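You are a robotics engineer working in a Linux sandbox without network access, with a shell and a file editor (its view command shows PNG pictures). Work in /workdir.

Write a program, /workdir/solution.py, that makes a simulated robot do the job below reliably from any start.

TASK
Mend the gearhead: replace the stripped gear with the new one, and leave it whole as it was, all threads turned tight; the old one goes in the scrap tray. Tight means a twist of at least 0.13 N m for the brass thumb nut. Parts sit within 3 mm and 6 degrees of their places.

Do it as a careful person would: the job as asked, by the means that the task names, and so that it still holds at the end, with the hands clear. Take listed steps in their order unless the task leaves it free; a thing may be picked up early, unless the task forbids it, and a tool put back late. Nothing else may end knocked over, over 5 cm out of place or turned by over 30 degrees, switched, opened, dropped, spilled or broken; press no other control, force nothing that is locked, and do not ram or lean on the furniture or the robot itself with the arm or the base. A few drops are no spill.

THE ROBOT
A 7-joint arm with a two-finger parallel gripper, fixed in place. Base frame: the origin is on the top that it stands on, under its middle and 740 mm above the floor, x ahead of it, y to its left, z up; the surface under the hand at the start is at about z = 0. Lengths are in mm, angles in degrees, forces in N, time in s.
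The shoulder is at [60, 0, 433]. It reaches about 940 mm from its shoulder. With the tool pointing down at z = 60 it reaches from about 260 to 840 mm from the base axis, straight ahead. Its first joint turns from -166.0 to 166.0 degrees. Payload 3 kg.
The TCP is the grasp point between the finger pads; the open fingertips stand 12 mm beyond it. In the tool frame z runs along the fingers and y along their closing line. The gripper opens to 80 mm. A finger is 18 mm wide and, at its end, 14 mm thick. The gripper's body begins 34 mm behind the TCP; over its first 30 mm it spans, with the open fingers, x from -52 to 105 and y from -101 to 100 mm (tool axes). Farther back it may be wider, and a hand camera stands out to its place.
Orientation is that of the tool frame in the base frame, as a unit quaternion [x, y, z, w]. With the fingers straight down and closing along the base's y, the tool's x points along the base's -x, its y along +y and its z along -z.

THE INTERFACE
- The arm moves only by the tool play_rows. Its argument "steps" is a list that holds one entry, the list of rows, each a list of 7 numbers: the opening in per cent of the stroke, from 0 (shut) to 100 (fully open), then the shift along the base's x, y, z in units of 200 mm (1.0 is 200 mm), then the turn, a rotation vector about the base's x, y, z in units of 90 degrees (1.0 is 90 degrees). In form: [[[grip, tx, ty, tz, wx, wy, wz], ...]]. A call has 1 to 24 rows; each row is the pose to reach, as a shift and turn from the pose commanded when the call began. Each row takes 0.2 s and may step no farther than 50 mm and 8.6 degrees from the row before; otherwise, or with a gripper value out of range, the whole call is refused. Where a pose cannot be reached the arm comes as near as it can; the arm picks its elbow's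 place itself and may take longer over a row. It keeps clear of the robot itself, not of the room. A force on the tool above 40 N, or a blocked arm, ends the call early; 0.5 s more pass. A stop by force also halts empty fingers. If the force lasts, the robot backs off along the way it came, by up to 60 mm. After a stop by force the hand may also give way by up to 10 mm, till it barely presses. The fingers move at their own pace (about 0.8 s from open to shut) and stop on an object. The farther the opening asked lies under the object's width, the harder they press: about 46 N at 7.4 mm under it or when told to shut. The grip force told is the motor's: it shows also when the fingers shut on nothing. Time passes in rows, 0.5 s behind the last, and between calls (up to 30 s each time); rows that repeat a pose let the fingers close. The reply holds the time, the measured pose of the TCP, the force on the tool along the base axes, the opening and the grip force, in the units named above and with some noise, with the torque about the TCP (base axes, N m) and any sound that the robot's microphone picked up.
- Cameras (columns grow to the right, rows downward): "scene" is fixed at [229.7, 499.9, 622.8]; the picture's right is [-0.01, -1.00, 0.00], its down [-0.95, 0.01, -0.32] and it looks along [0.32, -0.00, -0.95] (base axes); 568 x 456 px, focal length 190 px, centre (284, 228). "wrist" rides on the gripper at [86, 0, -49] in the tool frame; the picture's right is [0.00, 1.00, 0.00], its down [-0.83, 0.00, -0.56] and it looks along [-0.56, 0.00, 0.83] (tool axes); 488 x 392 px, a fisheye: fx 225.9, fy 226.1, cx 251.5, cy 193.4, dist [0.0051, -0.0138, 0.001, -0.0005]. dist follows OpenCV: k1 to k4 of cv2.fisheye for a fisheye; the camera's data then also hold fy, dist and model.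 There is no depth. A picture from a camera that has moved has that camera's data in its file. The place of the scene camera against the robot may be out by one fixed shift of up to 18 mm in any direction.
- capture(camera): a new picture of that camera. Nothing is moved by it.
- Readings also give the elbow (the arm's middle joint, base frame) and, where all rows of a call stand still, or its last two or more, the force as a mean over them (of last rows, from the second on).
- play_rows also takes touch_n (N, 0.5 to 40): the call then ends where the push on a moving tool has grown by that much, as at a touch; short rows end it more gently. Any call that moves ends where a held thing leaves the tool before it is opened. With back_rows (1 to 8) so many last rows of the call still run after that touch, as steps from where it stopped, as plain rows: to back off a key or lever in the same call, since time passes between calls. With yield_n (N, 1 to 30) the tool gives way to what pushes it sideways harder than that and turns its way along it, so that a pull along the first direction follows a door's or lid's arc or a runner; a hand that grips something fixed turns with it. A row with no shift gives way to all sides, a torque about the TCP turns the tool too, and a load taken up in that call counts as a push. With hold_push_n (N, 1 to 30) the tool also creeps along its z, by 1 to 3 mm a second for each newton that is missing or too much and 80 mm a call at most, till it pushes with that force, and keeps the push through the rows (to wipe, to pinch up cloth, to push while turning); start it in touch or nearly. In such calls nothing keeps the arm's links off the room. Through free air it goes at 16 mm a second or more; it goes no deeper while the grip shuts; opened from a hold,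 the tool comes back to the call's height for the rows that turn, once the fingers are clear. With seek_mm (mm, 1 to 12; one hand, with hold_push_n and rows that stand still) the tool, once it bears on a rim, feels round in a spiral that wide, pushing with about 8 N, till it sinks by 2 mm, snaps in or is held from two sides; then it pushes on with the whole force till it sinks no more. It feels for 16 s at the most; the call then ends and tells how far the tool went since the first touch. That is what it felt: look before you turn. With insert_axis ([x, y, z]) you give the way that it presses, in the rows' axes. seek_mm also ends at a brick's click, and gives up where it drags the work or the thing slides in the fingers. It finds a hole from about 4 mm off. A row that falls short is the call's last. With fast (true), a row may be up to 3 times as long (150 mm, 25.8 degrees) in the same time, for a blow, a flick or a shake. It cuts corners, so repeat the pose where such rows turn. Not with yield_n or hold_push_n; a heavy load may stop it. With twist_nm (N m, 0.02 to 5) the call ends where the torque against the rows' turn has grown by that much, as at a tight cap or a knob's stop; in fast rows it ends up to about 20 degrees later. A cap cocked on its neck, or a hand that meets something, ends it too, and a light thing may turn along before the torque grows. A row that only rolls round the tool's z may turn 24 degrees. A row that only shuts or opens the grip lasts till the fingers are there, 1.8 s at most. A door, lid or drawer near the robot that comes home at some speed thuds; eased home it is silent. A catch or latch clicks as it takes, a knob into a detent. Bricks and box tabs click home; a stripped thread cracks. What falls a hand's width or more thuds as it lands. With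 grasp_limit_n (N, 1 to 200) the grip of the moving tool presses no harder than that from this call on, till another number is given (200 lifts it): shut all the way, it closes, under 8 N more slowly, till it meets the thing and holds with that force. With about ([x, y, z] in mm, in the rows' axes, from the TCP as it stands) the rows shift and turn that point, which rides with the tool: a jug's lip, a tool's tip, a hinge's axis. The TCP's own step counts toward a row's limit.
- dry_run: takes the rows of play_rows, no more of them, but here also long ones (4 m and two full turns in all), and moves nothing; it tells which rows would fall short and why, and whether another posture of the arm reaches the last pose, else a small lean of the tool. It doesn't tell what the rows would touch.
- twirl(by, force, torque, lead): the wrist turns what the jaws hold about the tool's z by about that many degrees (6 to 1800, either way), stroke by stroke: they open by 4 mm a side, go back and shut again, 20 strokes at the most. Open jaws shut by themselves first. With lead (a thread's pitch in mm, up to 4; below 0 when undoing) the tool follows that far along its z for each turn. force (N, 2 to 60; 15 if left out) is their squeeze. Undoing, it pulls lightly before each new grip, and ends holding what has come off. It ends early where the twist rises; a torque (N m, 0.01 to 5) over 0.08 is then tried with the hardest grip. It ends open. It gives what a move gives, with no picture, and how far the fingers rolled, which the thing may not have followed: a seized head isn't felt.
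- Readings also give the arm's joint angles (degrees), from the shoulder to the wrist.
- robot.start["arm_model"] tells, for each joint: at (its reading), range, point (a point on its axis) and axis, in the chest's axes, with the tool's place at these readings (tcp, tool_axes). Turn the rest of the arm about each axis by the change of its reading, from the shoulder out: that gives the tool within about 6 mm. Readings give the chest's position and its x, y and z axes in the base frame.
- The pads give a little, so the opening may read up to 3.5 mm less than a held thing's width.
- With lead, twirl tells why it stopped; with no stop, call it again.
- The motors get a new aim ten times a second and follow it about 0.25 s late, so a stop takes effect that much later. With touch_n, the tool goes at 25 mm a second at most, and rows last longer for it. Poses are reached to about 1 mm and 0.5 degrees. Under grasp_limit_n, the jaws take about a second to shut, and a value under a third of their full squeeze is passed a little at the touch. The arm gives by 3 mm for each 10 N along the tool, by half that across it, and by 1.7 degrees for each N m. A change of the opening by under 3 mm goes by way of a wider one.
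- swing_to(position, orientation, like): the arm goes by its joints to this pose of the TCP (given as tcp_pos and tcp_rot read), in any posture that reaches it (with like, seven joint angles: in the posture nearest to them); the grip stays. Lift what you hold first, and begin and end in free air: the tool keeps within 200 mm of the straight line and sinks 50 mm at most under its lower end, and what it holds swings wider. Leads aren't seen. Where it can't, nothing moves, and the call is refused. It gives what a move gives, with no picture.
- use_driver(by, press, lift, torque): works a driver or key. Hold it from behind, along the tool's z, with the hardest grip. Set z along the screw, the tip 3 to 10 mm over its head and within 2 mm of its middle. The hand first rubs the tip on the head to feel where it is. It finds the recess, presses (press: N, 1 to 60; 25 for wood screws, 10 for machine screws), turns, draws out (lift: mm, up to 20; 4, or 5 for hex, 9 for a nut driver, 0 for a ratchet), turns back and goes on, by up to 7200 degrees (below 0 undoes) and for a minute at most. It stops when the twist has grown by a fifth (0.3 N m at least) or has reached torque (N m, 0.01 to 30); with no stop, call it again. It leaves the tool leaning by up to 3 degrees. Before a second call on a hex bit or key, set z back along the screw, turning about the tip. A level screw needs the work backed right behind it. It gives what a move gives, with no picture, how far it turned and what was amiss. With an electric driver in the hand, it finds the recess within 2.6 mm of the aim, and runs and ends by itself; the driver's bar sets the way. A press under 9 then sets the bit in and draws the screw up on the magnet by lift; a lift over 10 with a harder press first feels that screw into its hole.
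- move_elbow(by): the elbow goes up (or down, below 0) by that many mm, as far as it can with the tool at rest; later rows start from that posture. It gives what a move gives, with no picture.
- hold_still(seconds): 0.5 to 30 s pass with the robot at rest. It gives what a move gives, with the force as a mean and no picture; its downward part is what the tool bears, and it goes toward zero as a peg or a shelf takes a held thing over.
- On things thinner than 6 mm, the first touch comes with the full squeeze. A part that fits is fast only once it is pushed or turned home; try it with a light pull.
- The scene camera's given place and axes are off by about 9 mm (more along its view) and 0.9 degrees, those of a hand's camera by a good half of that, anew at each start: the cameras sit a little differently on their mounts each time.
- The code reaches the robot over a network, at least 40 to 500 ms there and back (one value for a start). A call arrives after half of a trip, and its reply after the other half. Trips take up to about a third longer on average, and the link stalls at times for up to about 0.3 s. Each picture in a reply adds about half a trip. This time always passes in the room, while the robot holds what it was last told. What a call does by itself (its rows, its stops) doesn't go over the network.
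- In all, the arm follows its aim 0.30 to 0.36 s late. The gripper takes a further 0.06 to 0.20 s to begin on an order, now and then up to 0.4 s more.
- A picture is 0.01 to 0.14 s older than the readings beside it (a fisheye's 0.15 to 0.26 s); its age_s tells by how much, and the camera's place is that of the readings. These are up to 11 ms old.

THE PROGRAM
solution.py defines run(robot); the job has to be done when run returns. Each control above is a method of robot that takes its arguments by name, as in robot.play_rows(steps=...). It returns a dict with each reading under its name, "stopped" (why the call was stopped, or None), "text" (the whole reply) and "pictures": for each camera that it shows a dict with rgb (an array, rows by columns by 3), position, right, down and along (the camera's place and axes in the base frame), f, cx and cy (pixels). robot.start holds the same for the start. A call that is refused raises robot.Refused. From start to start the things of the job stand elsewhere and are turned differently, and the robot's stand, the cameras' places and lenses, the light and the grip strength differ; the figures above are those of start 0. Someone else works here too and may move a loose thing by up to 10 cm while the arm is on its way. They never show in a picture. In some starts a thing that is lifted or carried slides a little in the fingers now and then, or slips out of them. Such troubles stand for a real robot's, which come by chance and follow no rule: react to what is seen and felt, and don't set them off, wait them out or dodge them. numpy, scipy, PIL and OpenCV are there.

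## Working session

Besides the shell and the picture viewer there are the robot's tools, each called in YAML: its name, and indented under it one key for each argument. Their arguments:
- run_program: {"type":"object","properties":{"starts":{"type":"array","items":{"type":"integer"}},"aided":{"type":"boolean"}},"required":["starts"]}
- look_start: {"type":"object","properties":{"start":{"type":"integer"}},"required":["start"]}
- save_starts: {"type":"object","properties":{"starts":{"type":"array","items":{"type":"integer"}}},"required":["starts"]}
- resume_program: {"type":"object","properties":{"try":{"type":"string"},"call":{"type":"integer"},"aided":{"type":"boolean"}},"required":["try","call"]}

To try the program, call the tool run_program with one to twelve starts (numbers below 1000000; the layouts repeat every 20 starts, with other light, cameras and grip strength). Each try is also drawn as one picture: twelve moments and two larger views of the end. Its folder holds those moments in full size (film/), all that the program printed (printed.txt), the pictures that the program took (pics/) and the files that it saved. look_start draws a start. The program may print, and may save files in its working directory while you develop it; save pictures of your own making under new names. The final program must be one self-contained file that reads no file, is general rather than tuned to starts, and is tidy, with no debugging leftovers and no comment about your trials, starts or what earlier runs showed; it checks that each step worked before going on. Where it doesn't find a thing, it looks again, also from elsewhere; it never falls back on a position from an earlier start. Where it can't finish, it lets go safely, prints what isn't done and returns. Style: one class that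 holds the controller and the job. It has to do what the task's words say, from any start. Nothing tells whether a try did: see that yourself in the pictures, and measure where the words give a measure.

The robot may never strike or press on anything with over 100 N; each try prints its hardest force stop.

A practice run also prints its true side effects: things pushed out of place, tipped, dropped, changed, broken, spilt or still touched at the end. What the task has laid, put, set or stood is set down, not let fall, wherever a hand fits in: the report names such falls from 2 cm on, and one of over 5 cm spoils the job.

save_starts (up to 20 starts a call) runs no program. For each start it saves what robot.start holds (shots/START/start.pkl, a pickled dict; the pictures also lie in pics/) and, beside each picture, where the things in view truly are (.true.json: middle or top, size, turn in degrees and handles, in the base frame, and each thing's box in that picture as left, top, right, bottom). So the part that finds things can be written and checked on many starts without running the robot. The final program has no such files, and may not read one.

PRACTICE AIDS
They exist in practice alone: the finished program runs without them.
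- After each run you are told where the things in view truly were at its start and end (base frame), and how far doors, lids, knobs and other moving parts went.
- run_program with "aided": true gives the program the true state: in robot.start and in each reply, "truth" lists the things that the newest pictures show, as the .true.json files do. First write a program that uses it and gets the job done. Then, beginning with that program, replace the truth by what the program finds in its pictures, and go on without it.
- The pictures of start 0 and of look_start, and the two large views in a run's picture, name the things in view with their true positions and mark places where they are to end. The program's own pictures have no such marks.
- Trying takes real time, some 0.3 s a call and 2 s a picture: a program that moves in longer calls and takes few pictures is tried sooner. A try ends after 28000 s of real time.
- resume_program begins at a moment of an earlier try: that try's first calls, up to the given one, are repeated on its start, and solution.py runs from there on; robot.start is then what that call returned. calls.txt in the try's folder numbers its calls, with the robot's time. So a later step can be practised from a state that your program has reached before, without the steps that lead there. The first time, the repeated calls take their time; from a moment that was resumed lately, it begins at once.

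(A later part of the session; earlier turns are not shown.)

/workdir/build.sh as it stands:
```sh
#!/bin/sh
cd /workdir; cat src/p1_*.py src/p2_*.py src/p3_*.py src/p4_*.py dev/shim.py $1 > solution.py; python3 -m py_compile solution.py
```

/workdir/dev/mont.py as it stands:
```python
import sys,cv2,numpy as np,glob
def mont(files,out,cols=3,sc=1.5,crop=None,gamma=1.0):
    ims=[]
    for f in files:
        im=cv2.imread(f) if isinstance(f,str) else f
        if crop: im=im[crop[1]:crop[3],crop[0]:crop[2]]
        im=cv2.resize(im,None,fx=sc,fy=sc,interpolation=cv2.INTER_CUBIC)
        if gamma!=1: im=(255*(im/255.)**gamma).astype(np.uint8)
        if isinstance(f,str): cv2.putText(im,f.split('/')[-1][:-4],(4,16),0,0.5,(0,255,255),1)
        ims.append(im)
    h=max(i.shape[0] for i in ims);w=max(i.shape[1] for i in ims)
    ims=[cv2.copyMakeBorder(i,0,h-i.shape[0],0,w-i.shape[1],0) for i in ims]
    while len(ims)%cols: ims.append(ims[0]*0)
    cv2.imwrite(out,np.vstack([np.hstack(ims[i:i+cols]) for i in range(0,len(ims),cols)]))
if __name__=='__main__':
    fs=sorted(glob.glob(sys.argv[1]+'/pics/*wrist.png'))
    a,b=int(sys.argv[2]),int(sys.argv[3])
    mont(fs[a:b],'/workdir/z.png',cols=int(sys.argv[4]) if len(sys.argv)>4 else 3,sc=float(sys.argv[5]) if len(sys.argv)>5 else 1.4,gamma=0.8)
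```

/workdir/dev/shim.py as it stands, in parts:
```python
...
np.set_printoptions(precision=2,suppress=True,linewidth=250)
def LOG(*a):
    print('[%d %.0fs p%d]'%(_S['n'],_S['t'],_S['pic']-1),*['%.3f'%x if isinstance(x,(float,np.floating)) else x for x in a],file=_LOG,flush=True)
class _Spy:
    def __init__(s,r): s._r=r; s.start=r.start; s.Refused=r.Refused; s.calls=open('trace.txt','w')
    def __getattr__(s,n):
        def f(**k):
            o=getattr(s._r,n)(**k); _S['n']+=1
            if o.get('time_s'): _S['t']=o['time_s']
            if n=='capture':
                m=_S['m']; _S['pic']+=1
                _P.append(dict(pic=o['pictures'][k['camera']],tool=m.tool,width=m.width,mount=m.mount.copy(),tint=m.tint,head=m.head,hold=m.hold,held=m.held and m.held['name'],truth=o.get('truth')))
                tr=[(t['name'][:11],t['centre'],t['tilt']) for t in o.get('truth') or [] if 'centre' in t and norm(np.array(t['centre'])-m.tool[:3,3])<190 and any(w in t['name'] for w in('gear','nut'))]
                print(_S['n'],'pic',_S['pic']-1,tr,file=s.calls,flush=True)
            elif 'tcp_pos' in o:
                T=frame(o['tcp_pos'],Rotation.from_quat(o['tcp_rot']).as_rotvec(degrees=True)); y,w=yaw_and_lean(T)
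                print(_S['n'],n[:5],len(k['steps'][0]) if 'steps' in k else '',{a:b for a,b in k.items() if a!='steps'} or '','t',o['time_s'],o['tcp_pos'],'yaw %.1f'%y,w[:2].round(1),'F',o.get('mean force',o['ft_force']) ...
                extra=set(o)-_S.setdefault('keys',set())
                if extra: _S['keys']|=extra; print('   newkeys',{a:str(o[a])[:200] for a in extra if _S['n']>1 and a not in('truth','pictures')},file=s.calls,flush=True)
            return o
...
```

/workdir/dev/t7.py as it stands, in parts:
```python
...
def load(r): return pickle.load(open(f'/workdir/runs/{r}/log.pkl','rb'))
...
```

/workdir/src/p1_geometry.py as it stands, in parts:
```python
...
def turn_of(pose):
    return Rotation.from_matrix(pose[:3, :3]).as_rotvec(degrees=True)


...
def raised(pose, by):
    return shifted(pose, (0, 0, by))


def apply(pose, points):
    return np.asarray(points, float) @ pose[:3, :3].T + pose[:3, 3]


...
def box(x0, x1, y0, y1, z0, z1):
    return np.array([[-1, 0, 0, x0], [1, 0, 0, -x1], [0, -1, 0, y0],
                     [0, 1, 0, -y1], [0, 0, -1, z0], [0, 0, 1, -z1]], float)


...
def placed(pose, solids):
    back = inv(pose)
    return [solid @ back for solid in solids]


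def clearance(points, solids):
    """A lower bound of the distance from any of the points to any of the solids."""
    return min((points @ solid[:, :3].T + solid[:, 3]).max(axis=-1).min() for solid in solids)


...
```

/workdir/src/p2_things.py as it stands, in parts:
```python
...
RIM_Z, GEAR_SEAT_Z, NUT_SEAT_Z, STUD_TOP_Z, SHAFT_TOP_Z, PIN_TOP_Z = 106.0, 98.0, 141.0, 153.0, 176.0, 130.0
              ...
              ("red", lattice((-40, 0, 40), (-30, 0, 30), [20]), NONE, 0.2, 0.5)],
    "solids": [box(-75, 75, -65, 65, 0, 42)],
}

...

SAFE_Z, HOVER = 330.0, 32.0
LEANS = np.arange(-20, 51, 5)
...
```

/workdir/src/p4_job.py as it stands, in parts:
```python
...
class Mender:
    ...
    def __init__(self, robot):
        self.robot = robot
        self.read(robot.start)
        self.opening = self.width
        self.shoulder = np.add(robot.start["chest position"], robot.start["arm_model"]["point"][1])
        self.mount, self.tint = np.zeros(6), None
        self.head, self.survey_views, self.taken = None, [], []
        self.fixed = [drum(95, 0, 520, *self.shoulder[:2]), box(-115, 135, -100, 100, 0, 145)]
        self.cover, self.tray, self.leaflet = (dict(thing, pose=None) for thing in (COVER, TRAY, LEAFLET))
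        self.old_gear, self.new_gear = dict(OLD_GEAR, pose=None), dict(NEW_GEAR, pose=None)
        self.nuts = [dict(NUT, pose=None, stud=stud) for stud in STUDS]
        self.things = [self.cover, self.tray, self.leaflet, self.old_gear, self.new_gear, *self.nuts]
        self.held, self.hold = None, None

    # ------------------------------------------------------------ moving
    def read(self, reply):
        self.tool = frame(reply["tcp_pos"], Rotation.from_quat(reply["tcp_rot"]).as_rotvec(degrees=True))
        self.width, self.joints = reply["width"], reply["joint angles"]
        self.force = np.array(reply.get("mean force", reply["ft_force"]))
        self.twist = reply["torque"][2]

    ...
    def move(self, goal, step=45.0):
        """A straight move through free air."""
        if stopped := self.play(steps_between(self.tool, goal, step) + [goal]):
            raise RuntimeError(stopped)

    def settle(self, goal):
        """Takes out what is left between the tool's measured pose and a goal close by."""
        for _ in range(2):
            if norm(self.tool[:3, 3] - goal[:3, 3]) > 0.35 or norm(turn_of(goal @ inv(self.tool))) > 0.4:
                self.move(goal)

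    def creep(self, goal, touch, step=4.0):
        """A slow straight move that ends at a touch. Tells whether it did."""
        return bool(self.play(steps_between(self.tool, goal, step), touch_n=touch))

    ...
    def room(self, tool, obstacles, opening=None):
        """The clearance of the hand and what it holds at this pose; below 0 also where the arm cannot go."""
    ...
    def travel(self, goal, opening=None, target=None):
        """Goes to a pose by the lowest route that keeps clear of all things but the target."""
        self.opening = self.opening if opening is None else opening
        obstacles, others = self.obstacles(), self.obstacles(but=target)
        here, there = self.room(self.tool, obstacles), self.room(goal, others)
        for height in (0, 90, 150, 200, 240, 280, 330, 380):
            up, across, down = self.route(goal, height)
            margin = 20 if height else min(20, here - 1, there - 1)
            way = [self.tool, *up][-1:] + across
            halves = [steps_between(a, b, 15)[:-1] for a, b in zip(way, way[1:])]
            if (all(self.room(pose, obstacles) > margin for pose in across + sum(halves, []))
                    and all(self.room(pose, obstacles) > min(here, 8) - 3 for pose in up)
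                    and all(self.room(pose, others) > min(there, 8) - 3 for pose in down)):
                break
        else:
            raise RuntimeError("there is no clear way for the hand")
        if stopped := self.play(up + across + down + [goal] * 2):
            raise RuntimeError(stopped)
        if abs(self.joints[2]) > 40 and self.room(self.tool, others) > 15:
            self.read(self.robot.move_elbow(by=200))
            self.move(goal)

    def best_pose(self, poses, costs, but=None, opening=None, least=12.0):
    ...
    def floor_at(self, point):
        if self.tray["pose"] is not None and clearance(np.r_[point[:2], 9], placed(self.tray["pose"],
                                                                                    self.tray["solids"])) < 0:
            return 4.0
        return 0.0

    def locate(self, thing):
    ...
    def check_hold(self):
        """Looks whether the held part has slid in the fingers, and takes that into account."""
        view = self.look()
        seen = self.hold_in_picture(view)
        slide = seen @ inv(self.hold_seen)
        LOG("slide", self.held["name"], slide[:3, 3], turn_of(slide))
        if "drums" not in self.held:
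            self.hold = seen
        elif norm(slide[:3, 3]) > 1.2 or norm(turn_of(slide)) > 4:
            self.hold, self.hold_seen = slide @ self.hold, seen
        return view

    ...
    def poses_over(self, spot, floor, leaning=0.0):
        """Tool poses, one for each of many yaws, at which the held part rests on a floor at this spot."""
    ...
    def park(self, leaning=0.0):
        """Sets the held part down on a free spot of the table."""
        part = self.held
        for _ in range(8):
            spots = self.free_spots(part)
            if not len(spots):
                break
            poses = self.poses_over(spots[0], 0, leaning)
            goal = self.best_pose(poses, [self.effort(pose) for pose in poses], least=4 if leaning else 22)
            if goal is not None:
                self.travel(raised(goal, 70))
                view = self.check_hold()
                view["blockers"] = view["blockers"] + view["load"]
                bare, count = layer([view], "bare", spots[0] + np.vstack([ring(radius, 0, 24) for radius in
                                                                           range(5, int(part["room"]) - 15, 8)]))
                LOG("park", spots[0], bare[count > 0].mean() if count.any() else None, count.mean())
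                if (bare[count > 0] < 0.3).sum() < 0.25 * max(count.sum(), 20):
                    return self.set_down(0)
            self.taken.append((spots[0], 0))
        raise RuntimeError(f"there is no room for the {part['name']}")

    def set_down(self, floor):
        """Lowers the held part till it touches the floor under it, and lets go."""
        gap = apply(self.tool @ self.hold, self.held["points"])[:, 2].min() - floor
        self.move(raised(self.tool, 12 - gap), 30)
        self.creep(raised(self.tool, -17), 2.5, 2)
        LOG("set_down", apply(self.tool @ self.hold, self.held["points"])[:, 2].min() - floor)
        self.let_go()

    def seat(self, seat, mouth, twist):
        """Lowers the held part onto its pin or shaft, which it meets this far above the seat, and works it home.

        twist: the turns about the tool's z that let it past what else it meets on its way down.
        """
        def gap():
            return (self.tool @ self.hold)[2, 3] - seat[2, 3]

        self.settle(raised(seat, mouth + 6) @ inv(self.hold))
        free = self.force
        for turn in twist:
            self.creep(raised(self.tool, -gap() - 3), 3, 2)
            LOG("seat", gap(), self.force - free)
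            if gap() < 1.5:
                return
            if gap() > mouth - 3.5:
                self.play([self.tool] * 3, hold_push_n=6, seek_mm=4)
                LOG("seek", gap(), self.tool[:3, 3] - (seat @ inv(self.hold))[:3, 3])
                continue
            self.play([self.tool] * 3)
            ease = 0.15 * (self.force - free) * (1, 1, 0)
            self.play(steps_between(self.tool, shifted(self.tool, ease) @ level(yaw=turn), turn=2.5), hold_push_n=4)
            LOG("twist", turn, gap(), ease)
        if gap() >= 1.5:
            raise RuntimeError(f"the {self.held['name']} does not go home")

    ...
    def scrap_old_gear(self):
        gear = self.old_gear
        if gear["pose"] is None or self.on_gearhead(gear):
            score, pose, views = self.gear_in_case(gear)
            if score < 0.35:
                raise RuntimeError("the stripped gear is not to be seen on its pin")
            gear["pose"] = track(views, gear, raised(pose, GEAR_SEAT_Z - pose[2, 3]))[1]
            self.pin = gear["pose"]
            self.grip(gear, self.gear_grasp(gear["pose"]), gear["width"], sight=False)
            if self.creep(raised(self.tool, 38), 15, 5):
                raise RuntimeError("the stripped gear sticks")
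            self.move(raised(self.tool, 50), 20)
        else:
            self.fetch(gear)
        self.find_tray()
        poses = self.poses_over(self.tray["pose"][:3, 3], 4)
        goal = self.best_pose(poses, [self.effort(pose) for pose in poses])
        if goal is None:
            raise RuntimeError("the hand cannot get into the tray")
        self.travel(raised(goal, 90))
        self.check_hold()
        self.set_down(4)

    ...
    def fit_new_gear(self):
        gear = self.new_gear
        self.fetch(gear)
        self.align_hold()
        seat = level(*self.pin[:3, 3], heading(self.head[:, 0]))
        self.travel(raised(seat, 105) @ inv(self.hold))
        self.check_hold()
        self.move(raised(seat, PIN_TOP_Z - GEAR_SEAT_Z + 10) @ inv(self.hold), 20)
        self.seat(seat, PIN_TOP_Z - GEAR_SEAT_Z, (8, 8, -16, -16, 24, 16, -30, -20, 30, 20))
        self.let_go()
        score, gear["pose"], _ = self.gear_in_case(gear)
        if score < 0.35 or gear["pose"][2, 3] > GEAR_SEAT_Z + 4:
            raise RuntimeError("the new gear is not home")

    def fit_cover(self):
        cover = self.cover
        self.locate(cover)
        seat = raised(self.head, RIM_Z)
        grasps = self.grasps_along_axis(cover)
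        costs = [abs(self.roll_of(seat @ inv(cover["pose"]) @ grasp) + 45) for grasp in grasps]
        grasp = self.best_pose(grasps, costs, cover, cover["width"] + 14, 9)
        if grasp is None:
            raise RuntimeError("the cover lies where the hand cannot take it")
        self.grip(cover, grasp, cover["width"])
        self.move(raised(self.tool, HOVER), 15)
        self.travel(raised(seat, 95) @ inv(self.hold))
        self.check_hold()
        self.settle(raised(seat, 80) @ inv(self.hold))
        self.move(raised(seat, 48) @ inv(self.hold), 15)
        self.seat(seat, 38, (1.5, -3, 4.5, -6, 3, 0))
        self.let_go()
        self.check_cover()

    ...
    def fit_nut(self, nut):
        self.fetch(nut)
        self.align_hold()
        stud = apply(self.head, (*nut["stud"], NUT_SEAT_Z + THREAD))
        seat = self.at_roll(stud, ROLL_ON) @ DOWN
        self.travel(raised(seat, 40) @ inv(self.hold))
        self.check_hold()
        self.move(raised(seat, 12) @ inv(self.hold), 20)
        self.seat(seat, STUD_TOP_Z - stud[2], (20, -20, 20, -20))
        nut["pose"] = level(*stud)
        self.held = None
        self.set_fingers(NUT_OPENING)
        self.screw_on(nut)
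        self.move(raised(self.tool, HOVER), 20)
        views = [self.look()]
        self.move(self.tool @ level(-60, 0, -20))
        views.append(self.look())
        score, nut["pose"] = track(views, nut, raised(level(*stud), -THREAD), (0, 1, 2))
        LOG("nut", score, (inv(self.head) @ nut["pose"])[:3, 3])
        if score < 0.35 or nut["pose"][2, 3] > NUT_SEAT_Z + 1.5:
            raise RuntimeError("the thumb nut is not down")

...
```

```bash
cd /workdir && cat dev/lib.py dev/show.py; sed -n 1,75p runs/011_start0/trace.txt | cut -c1-210
```

```text
import glob,pickle,json,time,sys
src=''.join(open(f).read() for f in sorted(glob.glob('/workdir/src/p[1-3]_*.py')))
exec(compile(src,'src','exec'))
np.set_printoptions(precision=2,suppress=True,linewidth=200)
sys.path.insert(0,'/workdir/dev')
from mont import mont
def truth_of(L):
    T={}
    for l in L:
        for t in l.get('truth') or []:
            if 'centre' in t or 'top' in t: T.setdefault(t['name'],t)
    return T
def draw(view,thing,pose,sc=3,pad=25):
    im=cv2.resize(np.asarray(view['rgb'])[...,::-1],None,fx=sc,fy=sc,interpolation=cv2.INTER_CUBIC)
    im=(255*(im/255.)**.8).astype(np.uint8)
    if 'drums' in thing:
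        e=np.vstack([ring(r,z,int(16+1.4*r)) for r,*zs in thing['drums'] for z in zs]+[ring(3,0),ring(3,thing['drums'][-1][2])])
        e=e[~hidden(e,apply(inv(pose),camera_pose(view)[:3,3]),[s+(0,0,0,.2) for s in thing['solids']])]
    else: e=visible_edges(view,thing,pose)
    if not len(e): return im[:50,:50]
    uv=project(view,apply(pose,e[:,:3]))
    for u in uv: cv2.circle(im,tuple((((u+.5)*sc-.5)*16).astype(int)),16,(0,255,0),-1,cv2.LINE_AA,4)
    a=np.maximum((uv.min(0)-pad)*sc,0).astype(int); b=((uv.max(0)+pad)*sc).astype(int)
    return im[a[1]:b[1],a[0]:b[0]]
DBG=[]
import sys,pickle; sys.path.insert(0,'dev')
from mont import mont
import cv2
L=pickle.load(open(sys.argv[1]+'/log.pkl','rb'))
idx=[int(i) for i in sys.argv[2].split(',')]
ims=[]
for i in idx:
    im=L[i]['pic']['rgb'][...,::-1].copy(); cv2.putText(im,str(i)+' '+L[i].get('tag',''),(4,14),0,0.45,(0,255,255),1); ims.append(im)
mont(ims,'z.png',cols=int(sys.argv[3]),sc=float(sys.argv[4]),gamma=0.85)
1 play_ 5  t 5.6 [246.5, 474.1, 328.0] yaw -164.5 [-0.   0.1] F [0.82, -0.28, -0.31] Tz 0.03 w 79.6 0.1 j [73, 2, -5, 133, 0, 45, 53]  
   newkeys {}
2 pic 0 [('brass thumb', [243.0, 424.0, 153.0], 0)]
3 play_ 16  t 10.7 [223.3, 412.7, 332.3] yaw -58.3 [0.1 0.2] F [0.18, -0.07, 0.07] Tz -0.02 w 79.6 0.1 j [78, -10, -10, 145, -2, 44, -52]  
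4 pic 1 [('brass thumb', [243.0, 424.0, 153.0], 0)]
5 play_ 16  t 15.2 [236.8, 546.9, 329.5] yaw 46.4 [0.1 0.3] F [-0.03, 0.23, 0.0] Tz 0.01 w 79.6 0.1 j [76, 11, -4, 120, 1, 49, -155]  
6 pic 2 [('brass thumb', [297.0, 536.0, 153.0], 0)]
7 play_ 6  t 21.9 [300.4, 452.1, 229.8] yaw 46.4 [ 0.1 -0.3] F [0.52, -0.33, -0.26] Tz 0.03 w 79.6 0.0 j [72, 14, -10, 135, 4, 31, -167]  
8 pic 3 [('steel outpu', [270.0, 457.0, 134.0], 0), ('gearhead co', [270.0, 480.0, 130.0], 0), ('brass thumb', [297.0, 536.0, 153.0], 0), ('brass thumb', [243.0, 424.0, 153.0], 0), ('gearhead ca', [270.0, 480.0
9 play_ 16  t 26.4 [303.3, 501.2, 230.4] yaw -58.3 [0.2 0. ] F [-0.13, 0.05, 0.41] Tz 0.0 w 79.6 0.0 j [89, 21, -24, 126, 15, 36, -68]  
10 pic 4 [('steel outpu', [270.0, 457.0, 134.0], 0), ('gearhead co', [270.0, 480.0, 130.0], 0), ('brass thumb', [297.0, 536.0, 153.0], 0), ('brass thumb', [243.0, 424.0, 153.0], 0), ('gearhead ca', [270.0, 480.
11 play_ 16  t 30.9 [269.5, 479.3, 230.4] yaw -163.6 [ 0.2 -0.1] F [0.3, 0.06, -0.06] Tz 0.0 w 79.6 0.1 j [111, 21, -43, 132, 25, 35, 32]  
12 move_  {'by': 200} t 32.3 [269.7, 479.1, 230.0] yaw -163.4 [ 0.1 -0.2] F [-0.1, 0.4, -0.7] Tz -0.01 w 79.6 0.1 j [104, 18, -36, 132, 20, 34, 36]  
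   newkeys {'out of reach, approached as far as the arm can': 'row 1'}
13 play_ 2  t 33.5 [269.7, 480.4, 230.1] yaw -164.1 [0.2 0.5] F [-0.2, -0.3, 0.3] Tz -0.02 w 79.6 0.1 j [104, 19, -36, 132, 20, 34, 36]  
14 pic 5 [('steel outpu', [270.0, 457.0, 134.0], 0), ('gearhead co', [270.0, 480.0, 130.0], 0), ('brass thumb', [297.0, 536.0, 153.0], 0), ('brass thumb', [243.0, 424.0, 153.0], 0), ('gearhead ca', [270.0, 480.
15 play_ 7  t 41.9 [298.2, 534.6, 198.9] yaw 176.4 [-0.2 -0.1] F [0.41, 0.58, -0.55] Tz -0.02 w 31.4 0.0 j [99, 32, -33, 118, 28, 38, 51]  
16 pic 6 [('steel outpu', [270.0, 457.0, 134.0], 0), ('gearhead co', [270.0, 480.0, 130.0], 0), ('brass thumb', [297.0, 536.0, 153.0], 0), ('brass thumb', [243.0, 424.0, 153.0], 0), ('gearhead ca', [270.0, 480.
17 play_ 2  t 43.6 [296.0, 536.7, 199.0] yaw 176.0 [-0.2 -0.1] F [0.2, 0.0, -0.3] Tz -0.01 w 31.4 0.1 j [99, 32, -33, 118, 28, 38, 52]  
18 play_ 2  t 44.9 [296.0, 536.6, 199.1] yaw 176.4 [ 0.3 -0. ] F [-0.2, 0.7, -0.5] Tz -0.02 w 31.4 0.0 j [99, 32, -33, 118, 28, 37, 51]  
19 play_ 9 {'touch_n': 8} t 47.5 [295.6, 538.5, 165.5] yaw 176.0 [-0.3 -0.1] F [-0.6, 0.3, 0.0] Tz 0.0 w 26.9 0.1 j [97, 36, -30, 117, 30, 35, 50]  
20 play_ 2  t 48.8 [296.1, 536.5, 165.9] yaw 176.4 [0.2 0.3] F [1.0, -1.1, -1.3] Tz 0.0 w 26.9 0.1 j [96, 36, -29, 117, 31, 35, 49]  
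21 play_ 2  t 50.1 [295.9, 535.7, 165.1] yaw 176.4 [ 0.2 -0.2] F [0.3, -0.2, 0.0] Tz -0.01 w 26.9 0.1 j [97, 36, -30, 118, 30, 34, 50]  
22 play_ 22  t 55.8 [296.8, 535.0, 165.7] yaw 175.9 [ 0.2 -0.2] F [-0.3, 0.5, 0.1] Tz 0.01 w 27.2 0.0 j [97, 36, -30, 118, 31, 34, 50]  
23 play_ 22  t 61.7 [297.1, 535.0, 166.8] yaw 176.0 [ 0.1 -0.1] F [0.0, 0.5, 0.1] Tz -0.02 w 27.6 0.0 j [97, 35, -30, 118, 30, 34, 50]  
24 play_ 22  t 68.0 [296.1, 535.4, 167.7] yaw 175.9 [-0.  -0.1] F [0.0, -0.8, -0.6] Tz 0.02 w 27.0 0.0 j [98, 36, -31, 118, 31, 35, 50]  
25 play_ 2  t 69.3 [296.3, 535.2, 167.7] yaw 176.7 [-0.  -0.2] F [-0.6, 0.5, -0.1] Tz -0.04 w 27.0 0.1 j [98, 36, -31, 118, 31, 35, 49]  
26 play_ 2  t 70.5 [296.5, 537.2, 167.5] yaw 176.1 [0.  0.3] F [0.2, 0.3, 0.5] Tz -0.01 w 27.0 0.0 j [97, 36, -30, 117, 31, 35, 49]  
27 play_ 22  t 76.4 [296.9, 537.1, 167.7] yaw 175.9 [0.  0.3] F [-0.4, -0.1, 0.2] Tz 0.03 w 27.5 0.1 j [97, 36, -30, 117, 31, 35, 50]  
28 play_ 22  t 82.1 [297.1, 537.4, 168.1] yaw 175.6 [0.  0.3] F [0.2, 0.2, 0.3] Tz 0.0 w 27.1 0.0 j [96, 35, -30, 117, 30, 35, 50]  
29 play_ 22  t 88.0 [296.8, 537.3, 168.9] yaw 175.6 [0.  0.3] F [0.9, 0.4, 0.1] Tz -0.02 w 26.5 0.1 j [97, 36, -31, 117, 31, 36, 50]  
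30 play_ 2  t 89.2 [296.8, 536.3, 169.0] yaw 176.4 [-0.1 -0.1] F [-1.0, 0.3, -0.3] Tz 0.04 w 26.5 0.1 j [98, 36, -31, 117, 31, 35, 49]  
31 play_ 2  t 90.5 [296.8, 536.3, 169.0] yaw 176.4 [-0.1 -0.1] F [-0.3, 0.2, 0.6] Tz -0.01 w 26.5 0.1 j [98, 36, -31, 117, 31, 35, 49]  
32 play_ 22  t 96.5 [296.2, 536.8, 170.6] yaw 176.1 [0.2 0.1] F [0.1, 0.2, -0.2] Tz 0.0 w 27.5 0.1 j [98, 35, -31, 118, 31, 35, 50]  
33 play_ 22  t 102.2 [296.5, 535.9, 171.3] yaw 176.0 [0.2 0.1] F [-0.7, 0.5, -1.0] Tz 0.01 w 27.0 0.0 j [97, 35, -30, 118, 30, 35, 50]  
34 play_ 22  t 107.9 [296.3, 536.3, 171.7] yaw 176.1 [0.2 0.1] F [0.6, 0.0, 0.7] Tz 0.04 w 27.5 0.0 j [97, 35, -30, 118, 31, 35, 50]  
35 play_ 22  t 113.6 [295.3, 535.0, 172.7] yaw 176.2 [-0. -0.] F [-0.1, -1.5, -1.1] Tz 0.03 w 26.8 0.0 j [98, 35, -31, 118, 30, 35, 50]  
36 play_ 22  t 119.4 [295.6, 535.5, 172.3] yaw 176.1 [ 0.2 -0.1] F [-0.3, 0.3, 0.5] Tz 0.01 w 27.1 0.1 j [98, 35, -31, 118, 31, 35, 50]  
37 play_ 2  t 120.6 [297.1, 537.1, 173.2] yaw 176.4 [-0.3 -0.1] F [-0.4, 0.2, 0.2] Tz -0.02 w 27.1 0.0 j [98, 35, -31, 117, 30, 36, 50]  
38 play_ 2  t 121.9 [296.1, 535.8, 173.2] yaw 176.3 [0.2 0.3] F [0.0, 0.6, 0.5] Tz -0.02 w 27.1 0.2 j [98, 35, -31, 118, 31, 36, 49]  
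39 play_ 3 {'grasp_limit_n': 200} t 123.8 [296.1, 535.9, 173.3] yaw 176.4 [0.2 0.3] F [-0.11, 0.41, 0.09] Tz -0.01 w 18.3 46.1 j [98, 35, -31, 118, 31, 36, 49]  
40 pic 7 [('steel outpu', [270.0, 457.0, 134.0], 0), ('gearhead co', [270.0, 480.0, 130.0], 0), ('brass thumb', [296.0, 536.0, 159.0], 0), ('brass thumb', [243.0, 424.0, 153.0], 0), ('gearhead ca', [270.0, 480.
41 play_ 7 {'touch_n': 10} t 126.5 [295.3, 536.2, 185.6] yaw 176.4 [0.2 0.3] F [0.5, 0.0, -0.4] Tz 0.0 w 18.3 46.4 j [98, 33, -32, 118, 30, 37, 50]  
42 play_ 2  t 127.8 [295.4, 536.2, 205.9] yaw 176.4 [0.1 0.3] F [-1.1, 0.0, -0.5] Tz 0.02 w 18.3 45.9 j [99, 31, -33, 118, 28, 38, 51]  
43 play_ 11  t 131.6 [79.4, 456.2, 93.4] yaw -150.1 [-0.1 -0.3] F [-0.01, 0.45, -1.04] Tz 0.02 w 18.3 45.3 j [106, 31, -13, 140, 32, 12, 34]  
44 pic 8 [('brass thumb', [80.0, 457.0, 79.0], 1), ('brass thumb', [243.0, 424.0, 153.0], 0)]
45 play_ 3  t 133.6 [79.9, 456.8, 38.4] yaw -150.2 [-0.1 -0.3] F [0.2, -0.5, -0.4] Tz -0.01 w 18.3 45.8 j [100, 40, -6, 135, 35, 6, 31]  
46 play_ 9 {'touch_n': 2.5} t 136.1 [80.5, 455.7, 26.4] yaw -150.2 [-0.1 -0.3] F [0.0, -0.2, -0.4] Tz -0.02 w 18.3 46.1 j [98, 42, -4, 134, 35, 5, 30] stopped in row 9: the force on the tool changed by as much 
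   newkeys {'stopped in row 9': "the force on the tool changed by as much as was asked; the commanded pose now lies on the row's line, as far along as the tool got"}
47 play_ 3  t 137.7 [80.5, 455.6, 26.4] yaw -150.2 [-0.1 -0.3] F [0.0, 0.13, 0.05] Tz 0.05 w 32.4 0.1 j [98, 42, -4, 134, 35, 5, 30]  
48 play_ 3  t 139.2 [78.9, 455.0, 59.0] yaw -150.2 [-0.1 -0.3] F [0.7, -1.0, -0.1] Tz 0.01 w 32.4 0.0 j [102, 37, -8, 137, 34, 8, 32]  
49 play_ 13  t 142.9 [242.4, 425.5, 197.1] yaw 176.8 [ 0.3 -0. ] F [0.38, 0.61, -0.5] Tz -0.02 w 31.6 0.0 j [107, 16, -36, 144, 23, 25, 54]  
50 pic 9 [('steel outpu', [270.0, 457.0, 134.0], 0), ('gearhead co', [270.0, 480.0, 130.0], 0), ('brass thumb', [243.0, 424.0, 153.0], 0), ('gearhead ca', [270.0, 480.0, 83.0], 0)]
51 play_ 2  t 144.6 [243.6, 424.6, 197.1] yaw 176.8 [-0.2  0. ] F [0.5, -1.7, -0.5] Tz 0.01 w 31.6 0.1 j [107, 16, -37, 144, 22, 26, 54]  
52 play_ 2  t 145.9 [242.0, 424.0, 197.4] yaw 176.8 [ 0.3 -0. ] F [0.0, 0.4, -0.1] Tz -0.01 w 31.6 0.0 j [107, 16, -36, 144, 23, 25, 54]  
53 play_ 8 {'touch_n': 8} t 148.4 [243.1, 424.1, 167.0] yaw 176.7 [-0.2  0.1] F [-0.5, -1.0, 0.8] Tz 0.02 w 27.1 0.1 j [102, 21, -31, 143, 29, 22, 49]  
54 play_ 2  t 149.7 [242.2, 424.1, 167.1] yaw 176.7 [-0.2  0.1] F [0.5, 0.4, 1.1] Tz 0.0 w 27.1 0.1 j [102, 21, -31, 143, 29, 22, 49]  
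55 play_ 2  t 151.0 [241.6, 425.0, 167.1] yaw 176.7 [0.3 0.1] F [0.2, 0.5, 0.6] Tz 0.02 w 27.1 0.0 j [102, 21, -30, 143, 30, 22, 49]  
56 play_ 22  t 156.9 [242.0, 424.8, 168.6] yaw 176.6 [ 0.5 -0.1] F [-0.1, 0.2, -0.3] Tz 0.0 w 26.8 0.1 j [103, 21, -32, 143, 30, 22, 49]  
57 play_ 22  t 162.8 [241.6, 425.8, 168.6] yaw 176.6 [ 0.5 -0.2] F [-0.8, -0.3, -1.4] Tz -0.01 w 27.3 0.0 j [103, 20, -31, 143, 29, 22, 49]  
58 play_ 22  t 168.5 [241.8, 424.9, 169.4] yaw 176.6 [ 0.5 -0.1] F [0.4, -0.3, 0.4] Tz -0.03 w 27.0 0.1 j [103, 20, -32, 143, 30, 22, 49]  
59 play_ 2  t 169.8 [241.9, 424.6, 169.5] yaw 177.0 [-0.2 -0.1] F [-0.1, -0.1, -0.1] Tz 0.02 w 27.0 0.0 j [104, 20, -32, 143, 29, 22, 49]  
60 play_ 2  t 171.1 [242.9, 424.6, 169.4] yaw 177.0 [-0.1 -0.1] F [0.4, -0.5, 0.1] Tz 0.03 w 27.0 0.1 j [103, 20, -32, 143, 29, 22, 49]  
61 play_ 22  t 177.0 [242.8, 424.9, 169.5] yaw 176.6 [-0.1  0.2] F [-0.2, -0.2, -0.1] Tz 0.01 w 26.9 0.0 j [102, 20, -30, 143, 28, 22, 50]  
62 play_ 22  t 182.9 [242.4, 423.7, 170.0] yaw 176.4 [ 0.2 -0. ] F [0.1, 0.1, -0.6] Tz 0.03 w 27.3 0.0 j [102, 20, -31, 143, 29, 22, 49]  
63 play_ 22  t 188.6 [242.6, 425.1, 171.2] yaw 176.4 [ 0.1 -0. ] F [-1.1, -0.1, -0.1] Tz -0.03 w 26.9 0.0 j [103, 20, -31, 143, 28, 22, 50]  
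64 play_ 2  t 189.9 [242.5, 424.0, 170.8] yaw 176.7 [ 0.1 -0. ] F [0.0, 0.6, -0.2] Tz -0.02 w 26.9 0.0 j [102, 20, -31, 143, 28, 22, 50]  
65 play_ 2  t 191.3 [242.7, 424.2, 171.8] yaw 177.1 [-0.3  0. ] F [-0.2, 0.3, 0.6] Tz 0.01 w 26.9 0.1 j [103, 20, -32, 143, 28, 23, 50]  
66 play_ 22  t 196.9 [242.3, 424.3, 172.6] yaw 176.7 [-0. -0.] F [-0.9, 0.7, -0.2] Tz -0.01 w 26.9 0.0 j [103, 20, -32, 143, 28, 22, 50]  
67 play_ 22  t 202.6 [242.7, 425.0, 173.3] yaw 177.0 [-0.1  0.1] F [0.5, 0.5, -0.4] Tz 0.01 w 27.4 0.1 j [102, 20, -31, 143, 27, 23, 50]  
68 play_ 22  t 209.0 [242.5, 424.5, 173.8] yaw 176.9 [-0. -0.] F [0.3, 0.8, 0.5] Tz 0.02 w 26.7 0.1 j [102, 19, -31, 143, 26, 22, 51]  
69 play_ 22  t 214.6 [242.2, 424.9, 173.7] yaw 177.0 [0.  0.1] F [0.0, 1.0, 0.1] Tz 0.0 w 27.6 0.1 j [101, 19, -30, 143, 26, 22, 51]  
70 play_ 22  t 220.8 [242.1, 424.1, 174.4] yaw 176.9 [-0.1  0. ] F [-0.6, 0.0, 0.1] Tz -0.02 w 26.9 0.0 j [102, 19, -31, 143, 26, 22, 51]  
71 play_ 2  t 222.1 [242.2, 424.0, 173.4] yaw 177.3 [-0.1  0. ] F [0.7, 0.1, 0.1] Tz 0.01 w 26.9 0.1 j [102, 19, -31, 143, 26, 22, 51]  
72 play_ 2  t 223.3 [242.2, 424.9, 173.1] yaw 176.7 [-0.1  0. ] F [-0.1, 1.0, 0.1] Tz 0.02 w 26.9 0.0 j [102, 19, -31, 143, 26, 22, 51]  
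```

```bash
cd /workdir && python3 - <<'E'
import re
p='src/p2_things.py'; s=open(p).read()
s=s.replace('''    "solids": [box(-75, 75, -65, 65, 0, 42)],
''','''    "solids": [box(-76, 76, -66, -58, 0, 42), box(-76, 76, 58, 66, 0, 42),
               box(-76, -68, -66, 66, 0, 42), box(68, 76, -66, 66, 0, 42)],
    "inside": [box(-72, 72, -62, 62, 0, 42)],
''')
s=s.replace("SAFE_Z, HOVER = 330.0, 32.0","SAFE_Z, HOVER, TRAY_FLOOR = 330.0, 32.0, 4.0")
open(p,'w').write(s)
p='src/p4_job.py'; s=open(p).read()
s=s.replace('''        for _ in range(2):
            if norm(self.tool[:3, 3] - goal[:3, 3]) > 0.35 or norm(turn_of(goal @ inv(self.tool))) > 0.4:
                self.move(goal)
''','''        if norm(self.tool[:3, 3] - goal[:3, 3]) > 1.0 or norm(turn_of(goal @ inv(self.tool))) > 1.0:
            self.move(goal)

    def come_down(self, goal):
        """Reaches a pose from above in stages; each corrects the last while the joints' play stays on one side."""
        for height in (14, 6, 0):
            if self.tool[2, 3] > goal[2, 3] + height + 3 or not height:
                self.move(raised(goal, height), 20)
''')
s=s.replace('''        if abs(self.joints[2]) > 40 and self.room(self.tool, others) > 15:
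            self.read(self.robot.move_elbow(by=200))
            self.move(goal)
''','')
s=s.replace('''        if self.tray["pose"] is not None and clearance(np.r_[point[:2], 9], placed(self.tray["pose"],
                                                                                    self.tray["solids"])) < 0:
            return 4.0
        return 0.0
''','''        tray = self.tray["pose"]
        inside = tray is not None and clearance(np.r_[point[:2], 9], placed(tray, self.tray["inside"])) < 0
        return TRAY_FLOOR if inside else 0.0
''')
s=s.replace("self.poses_over(self.tray[\"pose\"][:3, 3], 4)","self.poses_over(self.tray[\"pose\"][:3, 3], TRAY_FLOOR)")
s=s.replace('''        self.check_hold()
        self.set_down(4)''','''        self.check_hold()
        self.set_down(TRAY_FLOOR)''')
s=s.replace('''        self.move(raised(self.tool, 12 - gap), 30)
        self.creep(raised(self.tool, -17), 2.5, 2)''','''        self.move(raised(self.tool, 14 - gap), 30)
        self.creep(raised(self.tool, -20), 2.5, 2)''')
s=s.replace("elif norm(slide[:3, 3]) > 1.2 or norm(turn_of(slide)) > 4:","elif norm(slide[:3, 3]) > 30:")
s=s.replace("        self.settle(raised(seat, mouth + 6) @ inv(self.hold))\n","        self.come_down(raised(seat, mouth + 5) @ inv(self.hold))\n")
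s=s.replace("        self.move(raised(seat, PIN_TOP_Z - GEAR_SEAT_Z + 10) @ inv(self.hold), 20)\n","")
s=s.replace('''        self.settle(raised(seat, 80) @ inv(self.hold))
        self.move(raised(seat, 48) @ inv(self.hold), 15)
''','''        self.come_down(raised(seat, 75) @ inv(self.hold))
''')
s=s.replace("        self.move(raised(seat, 12) @ inv(self.hold), 20)\n","")
s=s.replace("        self.held, self.hold = None, None\n","        self.held = self.hold = self.hold_seen = self.held_width = self.pin = None\n        self.sweep = []\n")
open(p,'w').write(s)

p='dev/shim.py'; s=open(p).read()
s=s.replace('''def LOG(*a):
''','''def LOG(*a):
    if a[0]=='STEP':
        d={k:v for k,v in _S['m'].__dict__.items() if k not in('robot','sweep')}
        d['survey_views']=[{k:v for k,v in w.items() if k in('rgb','position','right','down','along','f','fy','cx','cy','dist','model','fingers')} for w in d['survey_views']]
        pickle.dump(d,open('state_%d.pkl'%_S['n'],'wb'))
''')
s=s.replace('''                extra=set(o)''','''                m=_S.get('m')
                if m and m.held and o.get('truth'):
                    key={'thumb nut':'thumb','cover':'gearhead cover','new gear':'new','stripped gear':'stripped'}[m.held['name']]
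                    c=[(apply(inv(T),t['centre']),t['tilt']) for t in o['truth'] if 'centre' in t and key in t['name']]
                    if c:
                        c=min(c,key=lambda e:norm(e[0])); last=_S.get('inhand')
                        if not last or last[2] is not m.held or norm(last[0]-c[0])>1.6 or abs(last[1]-c[1])>1.5:
                            _S['inhand']=(*c,m.held); LOG('  TRUE in hand',m.held['name'],c[0].round(1),c[1])
                elif m and not m.held: _S['inhand']=None
                extra=set(o)''')
open(p,'w').write(s)
E
./build.sh && python3 - <<'E'
import pickle
L=pickle.load(open('/workdir/runs/011_start0/log.pkl','rb'))
n=set()
for l in L:
    for t in l['truth']:
        if t['name'] not in n: n.add(t['name']); print({k:v for k,v in t.items() if k!='box'})
E
```

```text
{'name': 'steel output gear', 'centre': [270.0, 457.0, 134.0], 'size': [54.0, 54.0, 84.0], 'yaw': -90.0, 'tilt': 0, 'foot_top_z': [93.0, 176.0]}
{'name': 'new gear', 'centre': [509.0, 240.0, 17.0], 'size': [46.0, 46.0, 34.0], 'yaw': -29.0, 'tilt': 0, 'foot_top_z': [0.0, 34.0]}
{'name': 'gearhead cover', 'centre': [270.0, 480.0, 130.0], 'size': [140.0, 80.0, 48.0], 'yaw': -90.0, 'tilt': 0, 'foot_top_z': [106.0, 154.0]}
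{'name': 'brass thumb nut', 'centre': [297.0, 536.0, 153.0], 'size': [20.0, 19.0, 24.0], 'yaw': -90.0, 'tilt': 0, 'foot_top_z': [141.0, 165.0]}
{'name': 'scrap tray', 'top': [310.0, 730.0, 4.0], 'size': [124.0, 104.0], 'yaw': -90.0}
{'name': 'gearhead case', 'centre': [270.0, 480.0, 83.0], 'size': [140.0, 80.0, 140.0], 'yaw': -90.0, 'tilt': 0, 'foot_top_z': [13.0, 153.0]}
{'name': 'leaflet', 'centre': [483.0, 536.0, 133.0], 'size': [420.0, 193.0, 265.0], 'yaw': -90.0, 'tilt': 0, 'foot_top_z': [0.0, 265.0]}
{'name': 'mounting block', 'centre': [90.0, 620.0, 10.0], 'size': [80.0, 50.0, 20.0], 'yaw': -77.0, 'tilt': 0, 'foot_top_z': [0.0, 20.0]}
{'name': 'dirty worm wheel', 'centre': [170.0, 160.0, 14.0], 'size': [62.0, 59.0, 28.0], 'yaw': -77.0, 'tilt': 0, 'foot_top_z': [0.0, 28.0]}
{'name': 'stripped gear', 'centre': [270.0, 495.0, 115.0], 'size': [46.0, 46.0, 34.0], 'yaw': -90.0, 'tilt': 0, 'foot_top_z': [98.0, 132.0]}
```

```bash
cd /workdir && sed -i "s/'new gear':'new','stripped gear':'stripped'/'new gear':'new gear','stripped gear':'stripped gear'/" dev/shim.py && ./build.sh
```

```text
(no output)
```

run_program:
  starts: [0,3,4,5]
  aided: true

```text
start 0: the program ran to its end; ended at 379 s after 147 calls; force stops 0; side effects: none; picture: runs/012_start0/film.png
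truly, at the start (base frame, mm): steel output gear middle [270.0, 457.0, 134.0], turned -90.0 degrees; new gear middle [509.0, 240.0, 17.0], turned -29.0 degrees; gearhead cover middle [270.0, 480.0, 130.0], turned -90.0 degrees; brass thumb nut middle [297.0, 536.0, 153.0], turned -90.0 degrees; brass thumb nut middle [243.0, 424.0, 153.0], turned -90.0 degrees; scrap tray top [310.0, 730.0, 4.0], turned -90.0 degrees; gearhead case middle [270.0, 480.0, 83.0], turned -90.0 degrees; mounting block middle [90.0, 620.0, 10.0], turned -77.0 degrees; leaflet middle [483.0, 536.0, 133.0], turned -90.0 degrees; scrap tray middle [310.0, 730.0, 20.0], turned -90.0 degrees
truly, at the end (base frame, mm): steel output gear middle [270.0, 457.0, 134.0], turned -90.0 degrees; new gear middle [509.0, 240.0, 17.0], turned -29.0 degrees; gearhead cover middle [-25.0, 367.0, 24.0], turned -60.0 degrees; brass thumb nut middle [79.0, 454.0, 12.0], turned -40.0 degrees; brass thumb nut middle [50.0, 530.0, 12.0], turned -44.0 degrees; stripped gear middle [-10.0, 605.0, 17.0], turned 5.0 degrees; scrap tray top [310.0, 730.0, 4.0], turned -90.0 degrees; mounting block middle [90.0, 620.0, 10.0], turned -77.0 degrees; gearhead case middle [270.0, 480.0, 83.0], turned -90.0 degrees
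Trying to put the stripped gear in the scrap tray: the hand cannot get into the tray.
Trying to put the stripped gear in the scrap tray: the hand cannot get into the tray.
Trying to put the stripped gear in the scrap tray: the hand cannot get into the tray.
Not done: put the stripped gear in the scrap tray; fit the new gear; put the cover back; tighten the first thumb nut; tighten the second thumb nut
sim 379 s, real 562 s, cpu 38

start 3: the program ran to its end; ended at 353 s after 138 calls; force stops 0; side effects: none; picture: runs/012_start3/film.png
truly, at the start (base frame, mm): steel output gear middle [493.0, 220.0, 134.0], turned 0.0 degrees; new gear middle [689.0, 122.0, 17.0], turned 161.0 degrees; gearhead cover middle [470.0, 220.0, 130.0], turned 0.0 degrees; brass thumb nut middle [414.0, 247.0, 153.0], turned 0.0 degrees; brass thumb nut middle [526.0, 193.0, 153.0], turned 0.0 degrees; scrap tray top [220.0, 260.0, 4.0], turned 0.0 degrees; gearhead case middle [470.0, 220.0, 83.0], turned 0.0 degrees; leaflet middle [535.0, 469.0, 133.0], turned 2.0 degrees; scrap tray middle [220.0, 260.0, 20.0], turned 0.0 degrees
truly, at the end (base frame, mm): steel output gear middle [494.0, 220.0, 134.0], turned 0.0 degrees; new gear middle [689.0, 122.0, 17.0], turned 161.0 degrees; gearhead cover middle [206.0, 449.0, 24.0], turned 135.0 degrees; brass thumb nut middle [445.0, 29.0, 12.0], turned 1.0 degrees; brass thumb nut middle [536.0, 29.0, 12.0], turned -11.0 degrees; stripped gear middle [476.0, -60.0, 17.0], turned -109.0 degrees; scrap tray top [220.0, 260.0, 4.0], turned 0.0 degrees; mounting block middle [330.0, 40.0, 10.0], turned 13.0 degrees; gearhead case middle [470.0, 220.0, 83.0], turned 0.0 degrees
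Trying to put the stripped gear in the scrap tray: the hand cannot get into the tray.
Trying to put the stripped gear in the scrap tray: the hand cannot get into the tray.
Trying to put the stripped gear in the scrap tray: the hand cannot get into the tray.
Not done: put the stripped gear in the scrap tray; fit the new gear; put the cover back; tighten the first thumb nut; tighten the second thumb nut
sim 353 s, real 554 s, cpu 42

start 4: the program ran to its end; ended at 758 s after 405 calls; force stops 0; side effects: none; picture: runs/012_start4/film.png
truly, at the start (base frame, mm): steel output gear middle [320.0, 407.0, 134.0], turned -90.0 degrees; new gear middle [267.0, 262.0, 17.0], turned 131.0 degrees; gearhead cover middle [320.0, 430.0, 130.0], turned -90.0 degrees; brass thumb nut middle [347.0, 486.0, 153.0], turned -90.0 degrees; brass thumb nut middle [293.0, 374.0, 153.0], turned -90.0 degrees; scrap tray top [360.0, 680.0, 4.0], turned -90.0 degrees; leaflet middle [537.0, 348.0, 133.0], turned -93.0 degrees; dirty worm wheel middle [220.0, 110.0, 14.0], turned -77.0 degrees; gearhead case middle [320.0, 430.0, 83.0], turned -90.0 degrees
truly, at the end (base frame, mm): steel output gear middle [320.0, 407.0, 134.0], turned -90.0 degrees; gearhead cover middle [320.0, 430.0, 130.0], turned -90.0 degrees; brass thumb nut middle [347.0, 486.0, 153.0], turned -98.0 degrees; brass thumb nut middle [86.0, 481.0, 12.0], turned -31.0 degrees; stripped gear middle [360.0, 681.0, 21.0], turned -31.0 degrees; scrap tray top [360.0, 680.0, 4.0], turned -90.0 degrees; dirty worm wheel middle [220.0, 110.0, 14.0], turned -77.0 degrees; leaflet middle [537.0, 348.0, 133.0], turned -93.0 degrees; gearhead case middle [320.0, 430.0, 83.0], turned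 -90.0 degrees
Trying to tighten the first thumb nut: the thumb nut does not get tight.
Trying to tighten the first thumb nut: there is no place to look from.
Trying to tighten the first thumb nut: there is no place to look from.
Not done: tighten the first thumb nut; tighten the second thumb nut
sim 758 s, real 1219 s, cpu 71

start 5: the program ran to its end; ended at 754 s after 390 calls; force stops 0; side effects: none; picture: runs/012_start5/film.png
truly, at the start (base frame, mm): steel output gear middle [320.0, 357.0, 134.0], turned -90.0 degrees; new gear middle [140.0, 403.0, 17.0], turned -42.0 degrees; gearhead cover middle [320.0, 380.0, 130.0], turned -90.0 degrees; brass thumb nut middle [347.0, 436.0, 153.0], turned -90.0 degrees; brass thumb nut middle [293.0, 324.0, 153.0], turned -90.0 degrees; scrap tray top [360.0, 630.0, 4.0], turned -90.0 degrees; gearhead case middle [320.0, 380.0, 83.0], turned -90.0 degrees; leaflet middle [580.0, 427.0, 133.0], turned -90.0 degrees
truly, at the end (base frame, mm): steel output gear middle [320.0, 356.0, 134.0], turned -90.0 degrees; gearhead cover middle [320.0, 380.0, 130.0], turned -91.0 degrees; brass thumb nut middle [347.0, 436.0, 153.0], turned -63.0 degrees; brass thumb nut middle [190.0, 610.0, 12.0], turned -71.0 degrees; stripped gear middle [358.0, 631.0, 21.0], turned -30.0 degrees; scrap tray top [360.0, 630.0, 4.0], turned -90.0 degrees; dirty worm wheel middle [220.0, 60.0, 14.0], turned -77.0 degrees; gearhead case middle [320.0, 380.0, 83.0], turned -90.0 degrees
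Trying to tighten the first thumb nut: the thumb nut does not get tight.
Trying to tighten the first thumb nut: there is no place to look from.
Trying to tighten the first thumb nut: there is no place to look from.
Not done: tighten the first thumb nut; tighten the second thumb nut
sim 754 s, real 1203 s, cpu 52
```

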